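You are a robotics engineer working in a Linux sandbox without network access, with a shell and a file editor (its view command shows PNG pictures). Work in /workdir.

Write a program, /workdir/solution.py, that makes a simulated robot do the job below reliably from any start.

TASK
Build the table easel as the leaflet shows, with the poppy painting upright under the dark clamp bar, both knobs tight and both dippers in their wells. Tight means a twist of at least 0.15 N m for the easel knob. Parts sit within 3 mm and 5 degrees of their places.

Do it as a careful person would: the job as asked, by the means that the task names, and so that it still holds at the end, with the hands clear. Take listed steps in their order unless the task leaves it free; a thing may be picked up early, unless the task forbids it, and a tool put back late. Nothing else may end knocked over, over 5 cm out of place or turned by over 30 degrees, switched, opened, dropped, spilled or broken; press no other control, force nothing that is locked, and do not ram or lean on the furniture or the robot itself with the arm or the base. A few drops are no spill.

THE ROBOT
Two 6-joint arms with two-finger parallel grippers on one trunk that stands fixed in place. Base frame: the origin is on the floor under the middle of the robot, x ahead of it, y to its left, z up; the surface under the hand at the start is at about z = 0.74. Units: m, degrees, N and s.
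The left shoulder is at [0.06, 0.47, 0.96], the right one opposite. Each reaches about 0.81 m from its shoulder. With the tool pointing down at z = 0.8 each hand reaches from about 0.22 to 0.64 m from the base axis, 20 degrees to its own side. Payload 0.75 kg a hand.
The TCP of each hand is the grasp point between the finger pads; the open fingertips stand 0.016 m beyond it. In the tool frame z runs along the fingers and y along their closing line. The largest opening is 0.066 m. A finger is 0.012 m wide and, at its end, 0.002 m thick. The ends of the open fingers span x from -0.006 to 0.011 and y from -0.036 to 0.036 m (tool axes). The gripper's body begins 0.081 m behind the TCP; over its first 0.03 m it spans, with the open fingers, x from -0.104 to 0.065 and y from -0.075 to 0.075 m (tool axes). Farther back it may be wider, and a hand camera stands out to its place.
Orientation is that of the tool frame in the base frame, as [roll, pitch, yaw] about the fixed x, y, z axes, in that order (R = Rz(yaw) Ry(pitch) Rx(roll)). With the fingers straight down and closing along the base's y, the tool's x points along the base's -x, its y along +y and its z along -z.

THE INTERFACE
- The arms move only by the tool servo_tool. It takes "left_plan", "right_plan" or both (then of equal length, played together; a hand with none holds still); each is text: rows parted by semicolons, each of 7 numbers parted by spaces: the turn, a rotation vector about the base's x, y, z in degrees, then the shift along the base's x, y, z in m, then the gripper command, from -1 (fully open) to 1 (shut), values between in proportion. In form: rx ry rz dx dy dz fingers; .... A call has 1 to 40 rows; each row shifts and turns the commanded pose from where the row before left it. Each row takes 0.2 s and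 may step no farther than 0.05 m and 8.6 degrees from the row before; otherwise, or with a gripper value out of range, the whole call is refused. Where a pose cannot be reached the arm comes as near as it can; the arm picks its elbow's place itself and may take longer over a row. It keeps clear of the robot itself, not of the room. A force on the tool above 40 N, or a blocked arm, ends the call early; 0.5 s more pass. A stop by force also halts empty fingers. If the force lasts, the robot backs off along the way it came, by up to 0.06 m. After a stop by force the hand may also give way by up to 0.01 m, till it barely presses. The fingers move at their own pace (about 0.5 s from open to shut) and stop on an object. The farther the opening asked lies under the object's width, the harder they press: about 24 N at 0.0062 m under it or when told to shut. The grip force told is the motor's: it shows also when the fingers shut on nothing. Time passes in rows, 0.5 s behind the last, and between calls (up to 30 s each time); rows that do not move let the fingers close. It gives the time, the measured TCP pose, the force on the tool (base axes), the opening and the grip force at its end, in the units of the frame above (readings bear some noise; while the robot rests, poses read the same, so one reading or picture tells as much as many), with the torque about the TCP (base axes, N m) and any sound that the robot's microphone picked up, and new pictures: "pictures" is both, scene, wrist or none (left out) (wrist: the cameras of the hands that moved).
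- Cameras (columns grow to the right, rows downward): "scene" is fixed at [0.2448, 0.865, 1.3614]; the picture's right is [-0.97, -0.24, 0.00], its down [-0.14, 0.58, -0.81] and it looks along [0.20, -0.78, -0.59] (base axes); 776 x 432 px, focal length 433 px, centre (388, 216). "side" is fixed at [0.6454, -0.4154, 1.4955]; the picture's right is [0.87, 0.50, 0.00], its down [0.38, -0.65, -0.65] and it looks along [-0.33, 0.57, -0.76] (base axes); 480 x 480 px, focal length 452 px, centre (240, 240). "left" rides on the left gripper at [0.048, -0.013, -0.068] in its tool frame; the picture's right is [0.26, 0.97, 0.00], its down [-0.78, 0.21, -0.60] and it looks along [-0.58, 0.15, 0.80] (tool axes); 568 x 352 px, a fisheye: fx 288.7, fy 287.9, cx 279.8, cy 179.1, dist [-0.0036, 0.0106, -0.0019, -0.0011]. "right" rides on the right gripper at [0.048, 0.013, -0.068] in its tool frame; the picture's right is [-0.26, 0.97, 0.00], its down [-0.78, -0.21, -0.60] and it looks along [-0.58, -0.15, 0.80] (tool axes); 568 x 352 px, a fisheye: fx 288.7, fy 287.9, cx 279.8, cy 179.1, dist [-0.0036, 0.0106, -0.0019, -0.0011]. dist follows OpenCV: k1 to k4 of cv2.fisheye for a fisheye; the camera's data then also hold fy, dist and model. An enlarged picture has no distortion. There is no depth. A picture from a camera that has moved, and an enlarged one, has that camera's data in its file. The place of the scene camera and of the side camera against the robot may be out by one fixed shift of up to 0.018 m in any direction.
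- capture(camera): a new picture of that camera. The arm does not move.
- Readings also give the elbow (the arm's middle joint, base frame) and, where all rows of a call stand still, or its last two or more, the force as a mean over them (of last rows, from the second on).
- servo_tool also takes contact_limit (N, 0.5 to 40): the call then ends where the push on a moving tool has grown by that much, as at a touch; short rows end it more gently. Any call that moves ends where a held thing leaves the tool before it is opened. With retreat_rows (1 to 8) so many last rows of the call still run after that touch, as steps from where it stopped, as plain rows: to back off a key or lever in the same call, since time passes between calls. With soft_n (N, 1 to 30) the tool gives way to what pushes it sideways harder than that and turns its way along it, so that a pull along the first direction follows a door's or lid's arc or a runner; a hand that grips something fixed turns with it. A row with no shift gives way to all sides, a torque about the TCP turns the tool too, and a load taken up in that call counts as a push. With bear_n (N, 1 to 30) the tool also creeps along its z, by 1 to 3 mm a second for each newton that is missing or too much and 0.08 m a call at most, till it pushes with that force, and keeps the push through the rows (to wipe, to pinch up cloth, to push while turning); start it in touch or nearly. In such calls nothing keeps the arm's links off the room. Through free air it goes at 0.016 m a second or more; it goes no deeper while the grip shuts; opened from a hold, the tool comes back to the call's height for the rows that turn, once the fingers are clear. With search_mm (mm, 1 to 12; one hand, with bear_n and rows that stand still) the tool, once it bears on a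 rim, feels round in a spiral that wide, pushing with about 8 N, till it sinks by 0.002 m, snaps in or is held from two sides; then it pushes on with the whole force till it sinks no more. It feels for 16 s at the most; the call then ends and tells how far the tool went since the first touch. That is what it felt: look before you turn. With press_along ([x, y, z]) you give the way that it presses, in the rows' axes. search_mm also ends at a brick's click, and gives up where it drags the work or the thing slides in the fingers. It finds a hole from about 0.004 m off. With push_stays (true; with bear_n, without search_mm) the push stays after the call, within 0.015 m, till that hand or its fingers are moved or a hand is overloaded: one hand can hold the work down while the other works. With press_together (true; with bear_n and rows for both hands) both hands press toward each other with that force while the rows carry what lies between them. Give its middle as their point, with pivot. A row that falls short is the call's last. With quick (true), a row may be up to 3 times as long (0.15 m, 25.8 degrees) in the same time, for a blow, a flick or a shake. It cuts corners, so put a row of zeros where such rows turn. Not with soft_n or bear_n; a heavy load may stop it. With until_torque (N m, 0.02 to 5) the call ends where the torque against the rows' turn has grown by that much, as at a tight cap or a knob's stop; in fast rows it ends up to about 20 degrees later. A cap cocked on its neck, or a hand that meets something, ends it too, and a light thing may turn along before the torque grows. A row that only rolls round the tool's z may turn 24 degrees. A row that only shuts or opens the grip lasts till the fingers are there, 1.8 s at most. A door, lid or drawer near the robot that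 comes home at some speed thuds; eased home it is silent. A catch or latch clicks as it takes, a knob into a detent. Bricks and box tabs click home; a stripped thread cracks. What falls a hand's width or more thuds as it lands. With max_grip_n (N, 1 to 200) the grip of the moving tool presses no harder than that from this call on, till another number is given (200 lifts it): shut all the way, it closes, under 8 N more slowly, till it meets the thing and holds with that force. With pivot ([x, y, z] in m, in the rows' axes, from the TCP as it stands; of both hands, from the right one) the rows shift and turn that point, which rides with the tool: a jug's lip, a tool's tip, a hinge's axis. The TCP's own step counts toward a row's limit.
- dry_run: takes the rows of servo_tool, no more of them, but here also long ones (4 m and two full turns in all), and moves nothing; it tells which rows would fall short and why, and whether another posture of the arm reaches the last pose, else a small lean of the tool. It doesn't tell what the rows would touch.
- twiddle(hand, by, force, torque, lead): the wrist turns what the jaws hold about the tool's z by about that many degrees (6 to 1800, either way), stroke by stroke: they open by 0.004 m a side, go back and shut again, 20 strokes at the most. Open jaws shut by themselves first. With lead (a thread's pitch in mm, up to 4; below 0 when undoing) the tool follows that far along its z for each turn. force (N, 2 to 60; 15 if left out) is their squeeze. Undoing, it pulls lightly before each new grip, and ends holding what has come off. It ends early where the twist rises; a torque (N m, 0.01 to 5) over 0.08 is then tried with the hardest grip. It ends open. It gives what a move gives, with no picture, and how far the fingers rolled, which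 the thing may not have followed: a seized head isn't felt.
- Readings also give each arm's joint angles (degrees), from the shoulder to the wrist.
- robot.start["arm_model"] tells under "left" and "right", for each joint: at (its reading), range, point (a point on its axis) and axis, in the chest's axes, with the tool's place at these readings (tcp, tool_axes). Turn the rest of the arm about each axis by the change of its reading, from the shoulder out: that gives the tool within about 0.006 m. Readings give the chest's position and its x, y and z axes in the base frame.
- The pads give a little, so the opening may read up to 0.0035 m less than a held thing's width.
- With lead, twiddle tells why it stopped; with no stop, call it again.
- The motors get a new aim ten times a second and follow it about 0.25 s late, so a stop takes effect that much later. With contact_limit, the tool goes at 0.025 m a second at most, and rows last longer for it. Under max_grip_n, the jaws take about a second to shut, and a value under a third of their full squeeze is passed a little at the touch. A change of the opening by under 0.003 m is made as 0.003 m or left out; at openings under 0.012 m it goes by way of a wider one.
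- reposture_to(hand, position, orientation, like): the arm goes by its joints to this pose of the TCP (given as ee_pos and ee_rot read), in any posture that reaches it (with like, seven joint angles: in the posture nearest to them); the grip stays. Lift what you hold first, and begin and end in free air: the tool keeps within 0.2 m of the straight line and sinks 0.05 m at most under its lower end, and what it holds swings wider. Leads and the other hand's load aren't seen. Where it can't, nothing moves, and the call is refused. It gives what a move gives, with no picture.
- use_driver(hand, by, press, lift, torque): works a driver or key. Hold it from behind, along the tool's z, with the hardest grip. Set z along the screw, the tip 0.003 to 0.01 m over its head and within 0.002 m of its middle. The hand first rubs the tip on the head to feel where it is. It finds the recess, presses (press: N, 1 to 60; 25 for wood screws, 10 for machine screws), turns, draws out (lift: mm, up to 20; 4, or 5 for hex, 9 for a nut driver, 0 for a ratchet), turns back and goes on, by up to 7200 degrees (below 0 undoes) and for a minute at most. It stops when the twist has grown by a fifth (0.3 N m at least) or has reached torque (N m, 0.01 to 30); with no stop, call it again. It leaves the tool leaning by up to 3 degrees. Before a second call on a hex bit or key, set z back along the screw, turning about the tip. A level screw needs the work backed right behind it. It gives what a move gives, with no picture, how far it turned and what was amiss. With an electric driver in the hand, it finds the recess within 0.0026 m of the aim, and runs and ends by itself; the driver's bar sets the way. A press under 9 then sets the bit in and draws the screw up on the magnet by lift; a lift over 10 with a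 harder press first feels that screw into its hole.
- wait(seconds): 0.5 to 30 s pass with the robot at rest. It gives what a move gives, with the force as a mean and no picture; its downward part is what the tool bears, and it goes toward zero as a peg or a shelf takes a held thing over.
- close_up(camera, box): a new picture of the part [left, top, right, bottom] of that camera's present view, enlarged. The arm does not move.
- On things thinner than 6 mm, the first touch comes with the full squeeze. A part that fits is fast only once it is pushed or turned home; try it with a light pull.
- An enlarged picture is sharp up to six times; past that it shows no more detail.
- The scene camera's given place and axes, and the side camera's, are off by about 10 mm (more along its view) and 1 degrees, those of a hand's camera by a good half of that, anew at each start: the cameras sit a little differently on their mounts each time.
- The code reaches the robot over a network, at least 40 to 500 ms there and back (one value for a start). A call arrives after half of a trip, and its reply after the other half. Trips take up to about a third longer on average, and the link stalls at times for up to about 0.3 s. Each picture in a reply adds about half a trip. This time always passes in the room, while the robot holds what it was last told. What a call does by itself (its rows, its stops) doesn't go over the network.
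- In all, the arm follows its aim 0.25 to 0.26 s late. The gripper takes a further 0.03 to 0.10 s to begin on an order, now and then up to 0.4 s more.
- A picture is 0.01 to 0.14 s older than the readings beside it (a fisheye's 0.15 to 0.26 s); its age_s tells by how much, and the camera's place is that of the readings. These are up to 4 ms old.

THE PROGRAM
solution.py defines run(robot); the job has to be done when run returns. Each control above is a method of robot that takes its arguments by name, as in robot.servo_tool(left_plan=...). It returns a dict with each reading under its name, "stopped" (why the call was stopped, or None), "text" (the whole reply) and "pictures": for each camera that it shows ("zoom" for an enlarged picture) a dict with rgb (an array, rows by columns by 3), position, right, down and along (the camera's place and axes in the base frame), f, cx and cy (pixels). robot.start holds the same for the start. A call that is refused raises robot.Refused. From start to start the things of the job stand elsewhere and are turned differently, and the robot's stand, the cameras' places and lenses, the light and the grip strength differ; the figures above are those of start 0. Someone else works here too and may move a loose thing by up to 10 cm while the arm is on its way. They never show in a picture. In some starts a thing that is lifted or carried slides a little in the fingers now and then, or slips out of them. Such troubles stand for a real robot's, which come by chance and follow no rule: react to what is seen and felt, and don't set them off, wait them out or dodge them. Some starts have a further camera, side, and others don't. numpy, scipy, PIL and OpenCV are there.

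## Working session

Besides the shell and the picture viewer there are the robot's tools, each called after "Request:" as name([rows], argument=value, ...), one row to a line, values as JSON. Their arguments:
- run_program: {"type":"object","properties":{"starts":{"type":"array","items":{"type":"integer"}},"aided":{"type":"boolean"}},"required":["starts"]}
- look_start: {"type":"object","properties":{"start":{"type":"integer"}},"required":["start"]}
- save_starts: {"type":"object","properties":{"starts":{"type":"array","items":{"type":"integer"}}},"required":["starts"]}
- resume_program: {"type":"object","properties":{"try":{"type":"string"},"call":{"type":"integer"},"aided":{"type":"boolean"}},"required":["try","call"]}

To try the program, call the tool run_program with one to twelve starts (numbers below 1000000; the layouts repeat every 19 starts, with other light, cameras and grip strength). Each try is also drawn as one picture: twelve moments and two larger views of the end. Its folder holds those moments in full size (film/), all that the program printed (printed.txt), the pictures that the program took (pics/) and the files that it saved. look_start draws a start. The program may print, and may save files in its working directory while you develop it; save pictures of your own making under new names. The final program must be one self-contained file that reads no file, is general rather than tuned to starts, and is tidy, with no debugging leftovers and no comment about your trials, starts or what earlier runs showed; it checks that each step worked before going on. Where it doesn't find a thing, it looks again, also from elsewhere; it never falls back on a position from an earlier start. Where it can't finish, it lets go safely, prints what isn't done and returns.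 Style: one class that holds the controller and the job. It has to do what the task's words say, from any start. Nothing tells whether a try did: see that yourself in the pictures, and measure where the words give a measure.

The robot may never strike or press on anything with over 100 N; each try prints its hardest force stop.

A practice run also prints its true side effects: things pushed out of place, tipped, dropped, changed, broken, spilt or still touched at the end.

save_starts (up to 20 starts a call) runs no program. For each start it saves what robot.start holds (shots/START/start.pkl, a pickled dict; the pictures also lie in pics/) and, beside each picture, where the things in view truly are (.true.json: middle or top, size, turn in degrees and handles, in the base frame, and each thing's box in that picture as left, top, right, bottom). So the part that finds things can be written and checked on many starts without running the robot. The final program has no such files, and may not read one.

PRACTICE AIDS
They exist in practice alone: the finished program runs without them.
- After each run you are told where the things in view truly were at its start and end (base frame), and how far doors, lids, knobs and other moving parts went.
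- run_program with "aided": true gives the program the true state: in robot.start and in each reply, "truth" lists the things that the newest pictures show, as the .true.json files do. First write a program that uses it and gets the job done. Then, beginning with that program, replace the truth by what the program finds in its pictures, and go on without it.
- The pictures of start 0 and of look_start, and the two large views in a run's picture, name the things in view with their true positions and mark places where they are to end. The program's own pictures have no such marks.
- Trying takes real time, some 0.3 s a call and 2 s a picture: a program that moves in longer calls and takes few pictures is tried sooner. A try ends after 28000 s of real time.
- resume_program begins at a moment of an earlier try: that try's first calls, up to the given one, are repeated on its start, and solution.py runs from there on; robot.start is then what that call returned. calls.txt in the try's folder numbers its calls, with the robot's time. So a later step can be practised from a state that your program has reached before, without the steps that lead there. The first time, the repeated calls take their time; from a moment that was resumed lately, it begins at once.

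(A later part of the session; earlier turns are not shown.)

```bash
cd /workdir; ls; wc -l src/*.py dev/*.py; cat tools/build.sh; ls runs
```

```text
dev
pics
runs
shots
solution.py
src
start0
tools
view
   162 src/10_geometry.py
   174 src/20_shapes.py
   109 src/30_vision.py
    60 src/35_parts.py
    45 src/40_head.py
   161 src/50_belief.py
    54 src/55_looking.py
   168 src/60_motion.py
   151 src/65_planning.py
    95 src/70_handling.py
   170 src/80_fitting.py
    62 src/90_job.py
    90 dev/aid.py
    58 dev/bot.py
    32 dev/cal1.py
    23 dev/cal2.py
    29 dev/cal3.py
    20 dev/cal4.py
  1411 dev/easel.py
    49 dev/exp.py
    10 dev/fr.py
    10 dev/fr2.py
     5 dev/fr3.py
    31 dev/fr4.py
    28 dev/geo.py
    17 dev/geo2.py
    19 dev/geo3.py
    52 dev/kin.py
    46 dev/lab.py
    18 dev/lay.py
    13 dev/layouts.py
    34 dev/reach.py
    36 dev/shapefit.py
    30 dev/shapes.py
    29 dev/shapes_p.py
    28 dev/site1.py
    18 dev/t1.py
    11 dev/tv.py
   165 dev/vision.py
  3723 total
#!/bin/bash
cat /workdir/src/[0-9]*.py > /workdir/dev/easel.py
002_start5
003_start10
004_start0
005_start11
006_start10
006_start11
006_start8
007_start10
007_start11
007_start8
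008_start10
009_start10
010_start11
011_start11
012_start11
013_start11
014_start11
015_start11
016_start11
017_start11
018_start11
019_start11
020_start11
021_start11
022_start11
```

```bash
cd /workdir; cat src/10_geometry.py src/20_shapes.py
```

```text
"""Builds the table easel: posts, ledge, painting, clamp bar, head rail, knobs and dippers.

Lengths are in millimetres and angles in degrees; a pose is a 4 x 4 matrix. A Kalman filter holds
the poses of the parts and the errors of the arms and cameras. It is fed by laying the edges of the
parts' models on those in the pictures. Grips and paths are planned against the same models.
"""
from itertools import islice, product
from types import SimpleNamespace as Record

import cv2
import numpy as np
from scipy.ndimage import gaussian_filter1d
from scipy.spatial.transform import Rotation

DEG = np.pi / 180
X, Y, Z = np.eye(3)


# ---------------------------------------------------------------- poses

def unit(v):
    return v / (np.linalg.norm(v, axis=-1, keepdims=True) + 1e-12)


def pose(rotation, place):
    T = np.zeros(np.broadcast_shapes(np.shape(rotation)[:-2], np.shape(place)[:-1]) + (4, 4))
    T[..., :3, :3], T[..., :3, 3], T[..., 3, 3] = rotation, place, 1
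    return T


def shift(x=0., y=0., z=0.):
    return pose(np.eye(3), np.stack(np.broadcast_arrays(x, y, z), -1))


def turn(axis, degrees):
    angle = np.asarray(degrees)[..., None, None] * DEG
    K = np.cross(np.eye(3), axis)
    return pose(np.eye(3) + np.sin(angle) * K + (1 - np.cos(angle)) * (K @ K), np.zeros(3))


def inverse(T):
    back = np.swapaxes(T[..., :3, :3], -1, -2)
    return pose(back, -(back @ T[..., :3, 3:])[..., 0])


def apply(T, points):
    return np.asarray(points) @ np.swapaxes(T[..., :3, :3], -1, -2) + (T[..., None, :3, 3] if T.ndim > 2 else T[:3, 3])


def twist(change):
    """The pose for a rotation vector (degrees) and a shift."""
    return pose(cv2.Rodrigues(np.asarray(change[:3], float) * DEG)[0], change[3:])


def untwist(T):
    return np.r_[Rotation.from_matrix(T[:3, :3]).as_rotvec(degrees=True), T[:3, 3]]


def step_between(A, B):
    """The turn and the shift, in base axes, that lead from pose A to pose B."""
    return untwist(pose(B[:3, :3] @ A[:3, :3].T, B[:3, 3] - A[:3, 3]))


def blend(A, B, share):
    step = step_between(A, B) * share
    return pose(twist(step)[:3, :3] @ A[:3, :3], A[:3, 3] + step[3:])


def adjoint(T):
    """Takes a small twist from the frame T into the frame that T is given in."""
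    R = T[:3, :3]
    return np.block([[R, np.zeros((3, 3))], [np.cross(np.eye(3), T[:3, 3]) @ R * DEG, R]])


def spread(turning=0., shifting=0., pivot=(0, 0, 0)):
    """The covariance of a pose that may be off by so much about and along its axes."""
    A = adjoint(shift(*pivot))
    return A @ np.diag(np.r_[np.broadcast_to(turning, 3), np.broadcast_to(shifting, 3)] ** 2.) @ A.T


def heading(direction):
    return np.arctan2(direction[..., 1], direction[..., 0]) / DEG


def wrap(degrees):
    return (degrees + 180) % 360 - 180


def grid(*axes):
    return [a.ravel() for a in np.meshgrid(*axes, indexing='ij')]


# ---------------------------------------------------------------- arms

HANDS = ('left', 'right')
OTHER = {'left': 'right', 'right': 'left'}
SENSE = {'left': np.array([-1, 1, 1, -1, 1, -1]), 'right': np.ones(6)}
SHOULDER = {'left': shift(60, 470, 960), 'right': shift(60, -470, 960)}
ELBOW_OFFSET, UPPER_ARM, FOREARM, HAND_LENGTH = 60., 300., 300., 199.7
JOINT_LOW = np.array([-90, -70, 20, -171, 12, -171])
JOINT_HIGH = np.array([90, 66, 150, 171, 122, 171])
PARKED = np.array([5., -25, 95, 0, 90, 0])
FULL_OPENING = 66.


def links(hand, q):
    """The poses, from the shoulder, of the upper arm, the forearm, the wrist and the tool."""
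    q = np.moveaxis(q * SENSE[hand], -1, 0)
    upper = turn(Z, q[0]) @ turn(Y, q[1])
    fore = upper @ shift(ELBOW_OFFSET, 0, UPPER_ARM) @ turn(Y, q[2])
    wrist = fore @ shift(z=FOREARM) @ turn(Z, q[3]) @ turn(Y, q[4])
    return upper, fore, wrist, wrist @ turn(Z, q[5]) @ shift(z=HAND_LENGTH)


def joint_twists(hand, q):
    """Columns: the twist, in the shoulder's frame, for one degree of each joint."""
    upper, fore, wrist, _ = links(hand, q)
    axes = np.array([Z, upper[:3, 1], fore[:3, 1], fore[:3, 2], wrist[:3, 1], wrist[:3, 2]]) * SENSE[hand][:, None]
    points = np.array([link[:3, 3] for link in (upper, upper, fore, wrist, wrist, wrist)])
    return np.c_[axes, np.cross(points, axes) * DEG].T


def solve_arm(hand, T):
    """The joint angles for tool poses given from the shoulder, and how far the arm stays from being stretched."""
    wrist = T[..., :3, 3] - HAND_LENGTH * T[..., :3, 2]
    upper, distance = np.hypot(ELBOW_OFFSET, UPPER_ARM), np.linalg.norm(wrist, axis=-1)
    bend = np.arccos(np.clip((distance ** 2 - upper ** 2 - FOREARM ** 2) / (2 * upper * FOREARM), -1, 1))
    pitch = np.arccos(wrist[..., 2] / distance) - np.arctan2(FOREARM * np.sin(bend), upper + FOREARM * np.cos(bend))
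    crook = np.arctan2(ELBOW_OFFSET, UPPER_ARM)
    W = turn(Y, -(pitch + bend) / DEG) @ turn(Z, -heading(wrist)) @ T
    q = np.stack([heading(wrist) * DEG, pitch - crook, bend + crook, np.arctan2(W[..., 1, 2], W[..., 0, 2]),
                  np.arccos(np.clip(W[..., 2, 2], -1, 1)), np.arctan2(W[..., 2, 1], -W[..., 2, 0])], -1)
    return q / DEG * SENSE[hand], upper + FOREARM - distance


def joint_room(q):
    """Degrees left before a joint meets its limit, the wrist straightens or the gripper meets the forearm."""
    folded = JOINT_HIGH[4] + 30 * np.minimum(np.cos(q[..., 5] * DEG), 0) - q[..., 4]
    return np.minimum(np.minimum(q - JOINT_LOW, JOINT_HIGH - q).min(-1), folded)


def dead_band(hand, q):
    """How far the aim of each joint must lie from it before friction lets it move back, and forth."""
    reach = np.hypot(*links(hand, q)[2][:2, 3])
    return -np.array([.15, .7 + .0026 * reach, .7, .12, .35, .1]), np.array([.15, 0, .1, .12, .1, .1])


def read_pose(reply, hand):
    rotation = Rotation.from_euler('xyz', reply[hand + '_ee_rot'], degrees=True).as_matrix()
    return pose(rotation, np.multiply(reply[hand + '_ee_pos'], 1000))


def read_joints(reply, hand):
    """The joint angles of a reply, refined by its tool pose."""
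    q = np.delete(np.array(reply[hand + '_joint angles'], float), 2)
    tool = links(hand, q)[3]
    weight = np.array([1, 1, 1, .5, .5, .5])
    J = adjoint(inverse(tool)) @ joint_twists(hand, q) * weight[:, None]
    miss = untwist(inverse(SHOULDER[hand] @ tool) @ read_pose(reply, hand)) * weight
    return q + np.linalg.solve(J.T @ J + np.eye(6), J.T @ miss)


# ---------------------------------------------------------------- models of the things

ANY, WOOD, BOARD, BLACK = range(4)
TABLE_HEIGHT = 740.
BOARD_TOP, RACK_TOP = 9., 25.
POST_X, POST_LENGTH, STUD_TIP, SOCKET_DEPTH = 75., 240., 263., 36.
MAST = shift(0, 12.4, 63.1) @ turn(X, -10)    # between the sockets' mouths, z along the posts
WELLS = shift([-35, 35], -74.2, 10)
LEDGE_THICKNESS, PAINTING_HEIGHT, HEAD_THICKNESS = 14., 150., 14.
UNDERSIDE = [(0, k) for k in range(4)]
TOPSIDE = [(1, k) for k in range(4)]


def rectangle(x0, x1, y0, y1, z):
    return np.array([[x0, y0, z], [x1, y0, z], [x1, y1, z], [x0, y1, z]], float)


def square(half, z, x=0):
    return rectangle(x - half, x + half, -half, half, z)


def piece(solids=(), edges=(), tubes=()):
    """Solids have eight corners; an edge has two ends, the normals of its two faces, a bevel and a material."""
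    return Record(solids=list(solids), edges=list(edges), tubes=list(tubes))


def joined(pieces):
    return piece(*(sum((getattr(p, key) for p in pieces), []) for key in ('solids', 'edges', 'tubes')))


def placed(part, T):
    R = T[:3, :3]
    return piece([apply(T, s) for s in part.solids],
                 [(apply(T, a), apply(T, b), R @ m, R @ n, *rest) for a, b, m, n, *rest in part.edges])


def prism(rings, material=WOOD, bevel=0., skip=()):
    """A body through level rectangles. Skip names edges to leave out: (ring, side), or a corner."""
    rings = np.array(rings)
    after = np.roll(rings, -1, 1)
    sides = unit(np.cross(after[:-1] - rings[:-1], rings[1:] - rings[:-1]))
    faces = np.concatenate([[[-Z] * 4], sides, [[Z] * 4]])
    edges = [(rings[i, k], after[i, k], faces[i, k], faces[i + 1, k], bevel, material)
             for i, k in product(range(len(rings)), range(4)) if (i, k) not in skip]
    edges += [(rings[i, k], rings[i + 1, k], sides[i, k - 1], sides[i, k], bevel, material)
              for i, k in product(range(len(sides)), range(4)) if k not in skip]
    return piece(np.concatenate([rings[:-1], rings[1:]], 1), edges)


def block(x0, x1, y0, y1, z0, z1, material=WOOD, bevel=1., skip=()):
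    return prism([rectangle(x0, x1, y0, y1, z0), rectangle(x0, x1, y0, y1, z1)], material, bevel, skip)


def bulk(*extent):
    return piece(block(*extent).solids)


def mouth(ring):
    return piece(edges=[(a, b, Z, unit(np.cross(Z, b - a)), 0., WOOD) for a, b in zip(ring, np.roll(ring, -1, 0))])


def hoop(centre, radius, up, outward, material=WOOD, count=24):
    axes = turn(Z, np.arange(count) * 360 / count)[:, :3, :3]
    return piece(edges=[(centre + radius * R[:, 0] - .01 * R[:, 1], centre + radius * R[:, 0] + .01 * R[:, 1],
                         up * Z, outward * R[:, 0], 0., material) for R in axes])


def tube(radius, z0, z1, material):
    half = (radius - .2) / np.sqrt(2)
    core = np.r_[square(half, z0), square(half, z1)]
    return piece([core, apply(turn(Z, 45), core)], tubes=[(radius, z0, z1, material)])


def finger(side):
    def ring(x0, x1, y0, y1, z):
        return rectangle(x0, x1, *sorted([side * y0, side * y1]), z)
    return [prism([ring(-19.1, 18.5, 5, 23.9, -34), ring(-1.45, 8.5, 0, 1.6, 16)], BLACK, skip=UNDERSIDE),
            piece([np.r_[ring(-31, 32, 5, 26, -48), ring(-22, 21, 4, 23, -34.5)],
                   np.r_[ring(-31, 32, 5, 26, -74), ring(-31, 32, 5, 26, -48)]])]


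def palm(side):
    return [bulk(-35, 35, -77, 77, -103, -74), bulk(-35, 20, -22, 22, -142, -103), bulk(-116, -35, -23, 23, -142, -98),
            bulk(20, 70, 13 * side - 14, 13 * side + 14, -103, -69), bulk(-30, 30, -30, 30, -225, -142)]


def easel_base():
    parts = [block(-91, 91, -105, -44.2, 2, 22, bevel=0),
             block(-59, 59, 71.7, 97.8, 2, 17.5, skip=[(0, 1), (0, 3), (1, 1), (1, 3), 0, 1, 2, 3])]
    for side, well in zip((-1, 1), WELLS):
        socket = joined([block(-15.6, 15.6, -15.6, 15.6, -50, 0), mouth(square(8.15, 0))])
        parts += [block(POST_X * side - 16, POST_X * side + 16, -44.2, 104.6, 2, 22, skip=[(0, 0), (1, 0), 0, 1]),
                  hoop(np.r_[well[:2, 3], 22], 21.55, 1, -1), placed(socket, MAST @ shift(POST_X * side))]
    return parts


def model(pieces):
    """Joins the pieces and spreads sample points over their edges."""
    whole, samples = joined(pieces), []
    for a, b, m, n, bevel, material in whole.edges:
        length = np.linalg.norm(b - a)
        count = int(np.clip(np.sqrt(length), 1, 24))
        samples += [np.r_[a + (b - a) * (k + .75) / (count + .5), (b - a) / length, m, n, bevel, material]
                    for k in range(count)]
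    return Record(samples=np.reshape(samples, (-1, 14)), tubes=whole.tubes, solids=np.array(whole.solids))


SLAB = block(-120, 120, -160, 160, 2, BOARD_TOP, BOARD)
MODELS = {kind: model(pieces) for kind, pieces in {
    'base': easel_base(),
    'post': [prism([square(6, 0), square(8, 4), square(8, 235), square(5.5, POST_LENGTH)]), tube(3, 241, 257, ANY)],
    'ledge': [block(-110, 110, -30, 16.2, 0, LEDGE_THICKNESS, skip=[(1, 0)]),
              block(-110, 110, -30, -16.2, LEDGE_THICKNESS, 21.8, skip=UNDERSIDE),
              mouth(square(8.7, LEDGE_THICKNESS, -POST_X)), mouth(square(8.7, LEDGE_THICKNESS, POST_X))],
    'painting': [block(-100, 100, -2, 2, 0, PAINTING_HEIGHT, ANY, 0)],
    'clamp bar': [block(-95, 95, -24, 16.2, 0, 19.8), block(-25, 25, -24, -16, -7, 0, skip=TOPSIDE),
                  mouth(square(8.7, 19.8, -POST_X)), mouth(square(8.7, 19.8, POST_X))],
    'head rail': [block(-92, 92, -12, 12, 0, HEAD_THICKNESS)]
    + [hoop(np.array([x, 0, HEAD_THICKNESS]), 3.75, 1, -1, count=12) for x in (-POST_X, POST_X)],
    'knob': [tube(13.8, 1.7, 17.2, BLACK), hoop(1.7 * Z, 13.8, -1, 1, BLACK), hoop(17.2 * Z, 13.8, 1, 1, BLACK)],
    'dipper': [tube(20, 0, 38, ANY), hoop(0 * Z, 20, -1, 1, ANY), hoop(39.5 * Z, 21, 1, 1, ANY)],
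    'left board': [SLAB] + [block(-110, 49, y - 5.2, y + 5.2, BOARD_TOP, 25.2, skip=UNDERSIDE) for y in (-60, 60)],
    'right board': [SLAB, block(-50, 50, 122.6, 147.4, BOARD_TOP, 39, skip=UNDERSIDE)]
    + [block(x - 5.2, x + 5.2, -65.2, 59.6, BOARD_TOP, 25.2, skip=UNDERSIDE) for x in (-40, 40)],
    'finger+': finger(1), 'finger-': finger(-1), 'left palm': palm(-1), 'right palm': palm(1),
    'upper arm': [bulk(-30, 30, -35, 35, -30, UPPER_ARM + 25), bulk(-30, 90, -35, 35, UPPER_ARM - 30, UPPER_ARM + 30)],
    'forearm': [bulk(-25, 25, -35, 35, -25, FOREARM + 20)],
}.items()}


# ---------------------------------------------------------------- solids

FACES = np.array([[0, 3, 2, 1], [4, 5, 6, 7], [0, 1, 5, 4], [1, 2, 6, 5], [2, 3, 7, 6], [3, 0, 4, 7]])
EDGES = np.array([[0, 1], [1, 2], [0, 4], [2, 6]])


def carried(T, solids):
    """The solids at one pose or at many."""
    return apply(T, solids.reshape(-1, 3)).reshape(T.shape[:-2] + solids.shape)


def face_normals(solids):
    corners = solids[:, FACES]
    return unit(np.cross(corners[:, :, 2] - corners[:, :, 0], corners[:, :, 3] - corners[:, :, 1]))


def hidden(points, eye, solids):
    """Which points a solid hides from the eye. One that the eye lies in or on hides nothing."""
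    normals = face_normals(solids)
    levels = (normals * solids[:, FACES[:, 0]]).sum(-1)
    near = (points @ normals.reshape(-1, 3).T).reshape(len(points), -1, 6) - levels
    far = normals @ eye - levels
    share = near / np.where(np.abs(near - far) < 1e-9, 1e-9, near - far)
    enter = np.where(near > 0, np.where(far > 0, 2, share), 0).max(-1)
    leave = np.where((near <= 0) & (far > 0), share, 1).min(-1)
    return ((enter < leave) & (far.max(-1) > 12)).any(-1)


def clearance(moving, fixed, enough=30.):
    """For each set of moving solids, their least gap to the fixed ones; below zero where they overlap."""
    low, high = moving.min(2)[:, :, None], moving.max(2)[:, :, None]
    apart = np.maximum(fixed.min(1) - high, low - fixed.max(1)).max(-1)
    gaps, pairs = np.full(len(moving), enough), np.argwhere(apart < enough)
    for start in range(0, len(pairs), 2000):
        case, i, j = pairs[start:start + 2000].T
        A, B = moving[case, i], fixed[j]
        a, b = (S[:, EDGES[:, 1]] - S[:, EDGES[:, 0]] for S in (A, B))
        axes = np.concatenate([face_normals(A), face_normals(B), unit(np.cross(a[:, :, None], b[:, None])).reshape(-1, 16, 3)], 1)
        a, b = A @ axes.transpose(0, 2, 1), B @ axes.transpose(0, 2, 1)
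        gap = np.maximum(a.min(1) - b.max(1), b.min(1) - a.max(1))
        np.minimum.at(gaps, case, np.where(np.abs(axes).sum(-1) > .9, gap, -np.inf).max(1))
    return gaps
```

```bash
cd /workdir; cat src/30_vision.py src/35_parts.py src/40_head.py
```

```text
# ---------------------------------------------------------------- pictures

def camera_pose(picture):
    return pose(np.c_[picture['right'], picture['down'], picture['along']], np.multiply(picture['position'], 1000))


def pixels(picture, points):
    """Where points given in the camera's frame show in the picture."""
    if picture.get('model') == 'fisheye':
        radius = np.hypot(points[..., :1], points[..., 1:2]) + 1e-9
        angle = np.arctan2(radius, points[..., 2:])
        bent = angle * np.polyval([*picture['dist'][::-1], 1], angle ** 2)
        return points[..., :2] * bent / radius * [picture['f'], picture['fy']] + [picture['cx'], picture['cy']]
    return points[..., :2] / np.maximum(points[..., 2:], 1e-3) * picture['f'] + [picture['cx'], picture['cy']]


def in_frame(picture, points, border=4):
    uv = pixels(picture, points)
    return (points[..., 2] > 10) & np.all((uv > border) & (uv < np.subtract(picture['rgb'].shape[1::-1], border)), -1)


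def colours(picture):
    """Log brightness, red over blue and red over green."""
    logs = np.log(picture['rgb'].astype(np.float32) + 20)
    return np.dstack([logs.mean(2), logs[..., 0] - logs[..., 2], logs[..., 0] - logs[..., 1]])


def table_tint(picture):
    """The colour cast of the pale surfaces, which is mostly that of the table."""
    tones = colours(picture)[::3, ::3].reshape(-1, 3)
    tones = tones[picture['rgb'][::3, ::3].max(2).ravel() < 250]
    pale = tones[tones[:, 0] > np.percentile(tones[:, 0], 90) - .25]
    return np.float32([0, *np.median(pale[:, 1:], 0)])


def ramp(value, zero, one):
    return np.clip((value - zero) / (one - zero), 0, 1)


def likeness(tones):
    """How much the tones look like each material."""
    light, warmth = tones[..., 0], tones[..., 1]
    return np.stack([np.ones_like(light), ramp(warmth, .06, .22), ramp(warmth, 0, -.08),
                     ramp(light, 5, 4.5) * ramp(warmth, .25, .12)])


def outline(body, picture, eye, blockers):
    """The model's edge points that the picture shows. The eye's pose and the blockers are in the model's frame."""
    points, along, m, n, bevel, material = np.split(body.samples, [3, 6, 9, 12, 13], 1)
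    ray = unit(eye[:3, 3] - points)
    least, most = np.sort([(m * ray).sum(1), (n * ray).sum(1)], 0)
    outward = unit(np.cross(along, ray))
    outward *= np.where((outward * (m + n)).sum(1, keepdims=True) < 0, -1, 1)
    rim = (least <= 0)[:, None]
    rows = np.c_[points + bevel * (np.where(rim, outward, unit(m + n)) - m - n), points + .4 * unit(m + n),
                 along, outward, rim, material]
    rows = rows[(most > .02) & (rim[:, 0] | (least > .12)) & (np.abs((along * ray).sum(1)) < .97)]
    for radius, z0, z1, material in body.tubes:
        distance = np.hypot(*eye[:2, 3])
        if distance > max(2 * radius, .2 * abs(eye[2, 3])):
            sides = turn(Z, heading(eye[:3, 3]) + np.array([1, -1]) * np.arccos(radius / distance) / DEG)[:, :3, 0]
            rows = np.r_[rows, [np.r_[radius * side + z * Z, (radius + .4) * side + z * Z, Z, side, 1, material]
                                for side, z in product(sides, np.linspace(z0 + 1, z1 - 1, 6))]]
    rows = rows[in_frame(picture, apply(inverse(eye), rows[:, :3]))]
    if len(rows):
        rows = rows[~hidden(rows[:, 3:6], eye[:3, 3], blockers)]
    seen = apply(inverse(eye), rows[:, :3])
    uv = pixels(picture, seen)
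    slope = np.stack([(pixels(picture, seen + .01 * axis) - uv) / .01 for axis in eye[:3, :3]], 2)
    tangent = unit(np.einsum('nij,nj->ni', slope, rows[:, 6:9]))
    normal = tangent[:, ::-1] * [1, -1]
    normal *= np.where(np.einsum('ni,nij,nj->n', normal, slope, rows[:, 9:12]) < 0, -1, 1)[:, None]
    gradient = np.einsum('ni,nij->nj', normal, slope)
    return Record(uv=uv, tangent=tangent, normal=normal, scale=np.linalg.norm(gradient, axis=1), rim=rows[:, 12] > 0,
                  material=rows[:, 13].astype(int), slopes=np.c_[np.cross(rows[:, :3], gradient) * DEG, gradient])


def edges_across(tones, line, reach):
    """The offsets (pixels) and strengths of the five best edges across each point of an outline."""
    steps = np.arange(-reach - 4, reach + 5)
    uv = (line.uv[:, None] + steps[:, None] * line.normal[:, None] - .5).astype(np.float32)
    tangent = line.tangent[:, None].astype(np.float32)
    strips = np.mean([cv2.remap(tones, uv + k * tangent, None, cv2.INTER_LINEAR, borderMode=cv2.BORDER_REPLICATE)
                      for k in (-2.5, -1.2, 0, 1.2, 2.5)], 0)
    change = np.sqrt(gaussian_filter1d(strips, .9, axis=1, order=1, mode='nearest') ** 2 @ [1, 2, 2])
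    like = likeness(strips)[line.material, np.arange(len(uv))]
    inside, outside = np.maximum(like[:, :-6], like[:, 1:-5]), np.maximum(like[:, 6:], like[:, 5:-1])
    fitting = np.where(line.rim[:, None], inside, np.minimum(inside, outside))
    before, peak, after = change[:, 2:-4], change[:, 3:-3], change[:, 4:-2]
    strength = np.where((peak > before) & (peak >= after), peak ** 2 / (peak ** 2 + .03 ** 2) * (.1 + .9 * fitting), 0)
    offset = steps[3:-3] + np.clip(.5 * (before - after) / np.minimum(before - 2 * peak + after, -1e-9), -1, 1)
    best = np.argsort(-strength * np.exp(-.5 * (steps[3:-3] / steps[-1]) ** 2), axis=1)[:, :5]
    return np.take_along_axis(offset, best, 1), np.take_along_axis(strength, best, 1)


def pull_onto_edges(slopes, scale, offset, strength, guess, tries, widths):
    """Moves each try (in standard deviations, from the guess) onto the edges and gives the best."""
    noise = ((.4 * scale) ** 2 + .6) * max(1, len(scale) / 40)
    for width in widths:
        miss = offset - ((tries - guess) @ slopes.T)[..., None]
        weight = strength * np.exp(-.5 * (miss / np.maximum(width * scale, .8)[:, None]) ** 2)
        total = weight.sum(2) + .15
        stiffness = (slopes.T * (weight.sum(2) / total / noise)[:, None]) @ slopes + np.eye(6)
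        pull = ((weight * miss).sum(2) / total / noise) @ slopes - tries
        tries = tries + np.linalg.solve(stiffness, pull[..., None])[..., 0]
    best = np.argmax(np.log(total).sum(1) - (tries ** 2).sum(1))
    return tries[best], np.linalg.inv(stiffness[best]), weight[best].max(1) > .2


# ---------------------------------------------------------------- how each part is held and where it goes

def pinches(width, cost, x=0., y=0., z=0., facing=(0, 180), tilt=0., depth=12.):
    """Tool poses in a part's frame, for all combinations of the values. The fingertips reach depth past the
    point and close along the y axis, turned by facing about z; the tool leans by tilt about the closing line."""
    x, y, z, facing, tilt, depth = grid(*map(np.atleast_1d, (x, y, z, facing, tilt, depth)))
    poses = shift(x, y, z) @ turn(Z, facing) @ turn(Y, tilt) @ turn(X, 180) @ shift(-3, 0, depth - 16)
    return Record(poses=poses, widths=np.full(len(x), float(width)), costs=cost(Record(x=x, y=y, z=z, tilt=abs(tilt))) + 0 * x)


def part(*grips, twins=(0,), entry=0., sweep=1, skews=(0,)):
    """Twins are the turns about z that leave a part the same. Entry is the height over its seat at which it starts
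    to engage. Sweep is through how many twins the hand must be able to turn it there. A thin part may be taken
    with the fingers skewed against it; they square it once it is free."""
    return Record(**{key: np.concatenate([getattr(g, key) for g in grips]) for key in ('poses', 'widths', 'costs')},
                  twins=turn(Z, twins), entry=entry, sweep=sweep, skews=skews)


def skewed(degrees):
    return shift(z=10) @ turn(X, degrees) @ shift(z=-10)


AROUND = np.arange(24) * 15
LEANS = np.arange(-60, 61, 10)
STUD_START = POST_LENGTH - SOCKET_DEPTH
STUD_END = STUD_TIP - SOCKET_DEPTH
CLAMP_LEVEL = LEDGE_THICKNESS + PAINTING_HEIGHT

PARTS = {
    'base': part(pinches(32, lambda g: g.tilt / 100, x=[-POST_X, POST_X], y=-24, z=14, facing=[90, 270], tilt=LEANS, depth=8),
                 pinches(60.8, lambda g: g.tilt / 100, y=-74.6, z=14, tilt=LEANS, depth=8)),
    'post': part(pinches(16, lambda g: abs(g.z - 125) / 100, z=[100, 125, 150, 175], facing=0,
                         tilt=[sign * t for sign in (1, -1) for t in range(40, 121, 10)], depth=10),
                 twins=(0, 90, 180, 270), entry=SOCKET_DEPTH),
    'ledge': part(pinches(46.2, lambda g: abs(g.x) / 200, x=[-98, -88, -50, -25, 0, 25, 50, 88, 98], y=-6.9, z=7, tilt=LEANS, depth=8),
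                  entry=STUD_END),
    'painting': part(pinches(4, lambda g: abs(g.x) / 150, x=np.arange(-45, 46, 15), z=140, tilt=LEANS, depth=10),
                     *(pinches(4, lambda g: .4, x=96 * side, z=[80, 110, 140], facing=facing, depth=7,
                               tilt=np.arange(30, 111, 10) * side * (1 if facing == 0 else -1))
                       for side, facing in product((1, -1), (0, 180))), entry=10, skews=(0, -10, 10, -18, 18, -26, 26)),
    'clamp bar': part(pinches(40.2, lambda g: abs(g.x) / 200, x=np.arange(-84, 85, 21), y=-3.9, z=11, tilt=LEANS, depth=8),
                      entry=STUD_END - CLAMP_LEVEL),
    'head rail': part(pinches(24, lambda g: abs(g.x) / 200, x=np.arange(-80, 81, 20), z=8, facing=0, tilt=LEANS, depth=6),
                      twins=(0, 180), entry=STUD_END - STUD_START),
    'knob': part(pinches(27.6, lambda g: g.tilt / 80, z=15, facing=0, tilt=LEANS, depth=11.5),
                 twins=AROUND, entry=STUD_END - STUD_START - HEAD_THICKNESS, sweep=5),
    'dipper': part(pinches(40, lambda g: g.tilt / 100, z=30, facing=0, tilt=LEANS, depth=9), twins=AROUND, entry=12),
}
SEATS = {
    'post': MAST @ shift([POST_X, -POST_X], 0, -SOCKET_DEPTH),
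    'ledge': MAST[None],
    'painting': MAST @ shift(0, [-11.5], LEDGE_THICKNESS),
    'clamp bar': MAST @ shift(z=[CLAMP_LEVEL]),
    'head rail': MAST @ shift(z=[STUD_START]),
    'knob': MAST @ shift([POST_X, -POST_X], 0, STUD_START + HEAD_THICKNESS),
    'dipper': WELLS,
}
HOSTS = {kind: 'base' if kind in ('post', 'dipper') else 'mast' for kind in SEATS}


# ---------------------------------------------------------------- the job

VIEW_NOISE = spread(.05, .1)
DRIFT = spread(.12, .4)
FITS = .6
MAST_PLAY = spread([.6, .4, .4], .2, MAST[:3, 3])
NUDGED = spread([0, 0, .8], [2, 2, 0])
BACK_OFF, LIFT, HOVER, OPEN_GAP, RELEASE_GAP = 50., 45., 18., 14., 9.
HANDOVER_COST = 1.3
THREAD_PITCH, THREAD_TURN, TIGHT = 1., 2160., .23


def require(condition, complaint):
    if not condition:
        raise RuntimeError(complaint)


class EaselBuilder:
    """Holds what is believed about the scene, the control of the arms and the steps of the job."""

    def __init__(self, robot):
        self.robot = robot
        self.random = np.random.default_rng(0)
        self.frames, self.covariance = {}, np.zeros((0, 0))
        self.lost, self.filled = set(), {}
        self.arms, self.lenses, self.tints = {}, dict(robot.start['pictures']), {}
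        self.keep_out = np.concatenate([bulk(-300, 170, -900, 900, 0, 880).solids, bulk(170, 1100, -1200, 900, 0, TABLE_HEIGHT).solids])
        self.add('table', None, shift(z=TABLE_HEIGHT), spread([.1, .1, 0], [0, 0, 2]))
        for hand in HANDS:
            start = read_pose(robot.start, hand)
            read = read_joints(robot.start, hand)
            self.arms[hand] = Record(offsets=np.zeros(6), read=read, aim=read + dead_band(hand, read)[0], load=None,
                                     opening=FULL_OPENING, asked=FULL_OPENING)
            self.add(hand + ' shoulder', None, SHOULDER[hand], spread(.4, 5))
            self.add(hand + ' flange', hand + ' shoulder', np.eye(4), spread(1.2, 2.5))
            self.add(hand + ' drift', hand + ' flange', np.eye(4), DRIFT)
            self.add(hand, hand + ' drift', np.eye(4), spread(.3, 1), hand + ' palm')
            self.add(hand + ' camera', hand, inverse(start) @ camera_pose(self.lenses[hand]), spread(.5, 4))
            for finger_name in ('finger+', 'finger-'):
                self.add(f'{hand} {finger_name}', hand, np.eye(4), spread(0, [0, .2, 0]), finger_name)
        self.fixed_cameras = [name for name in self.lenses if name not in HANDS]
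        for name in self.fixed_cameras:
            self.add(name + ' camera', None, camera_pose(self.lenses[name]), spread(.8, [12, 12, 18]))
        self.note(robot.start)
```

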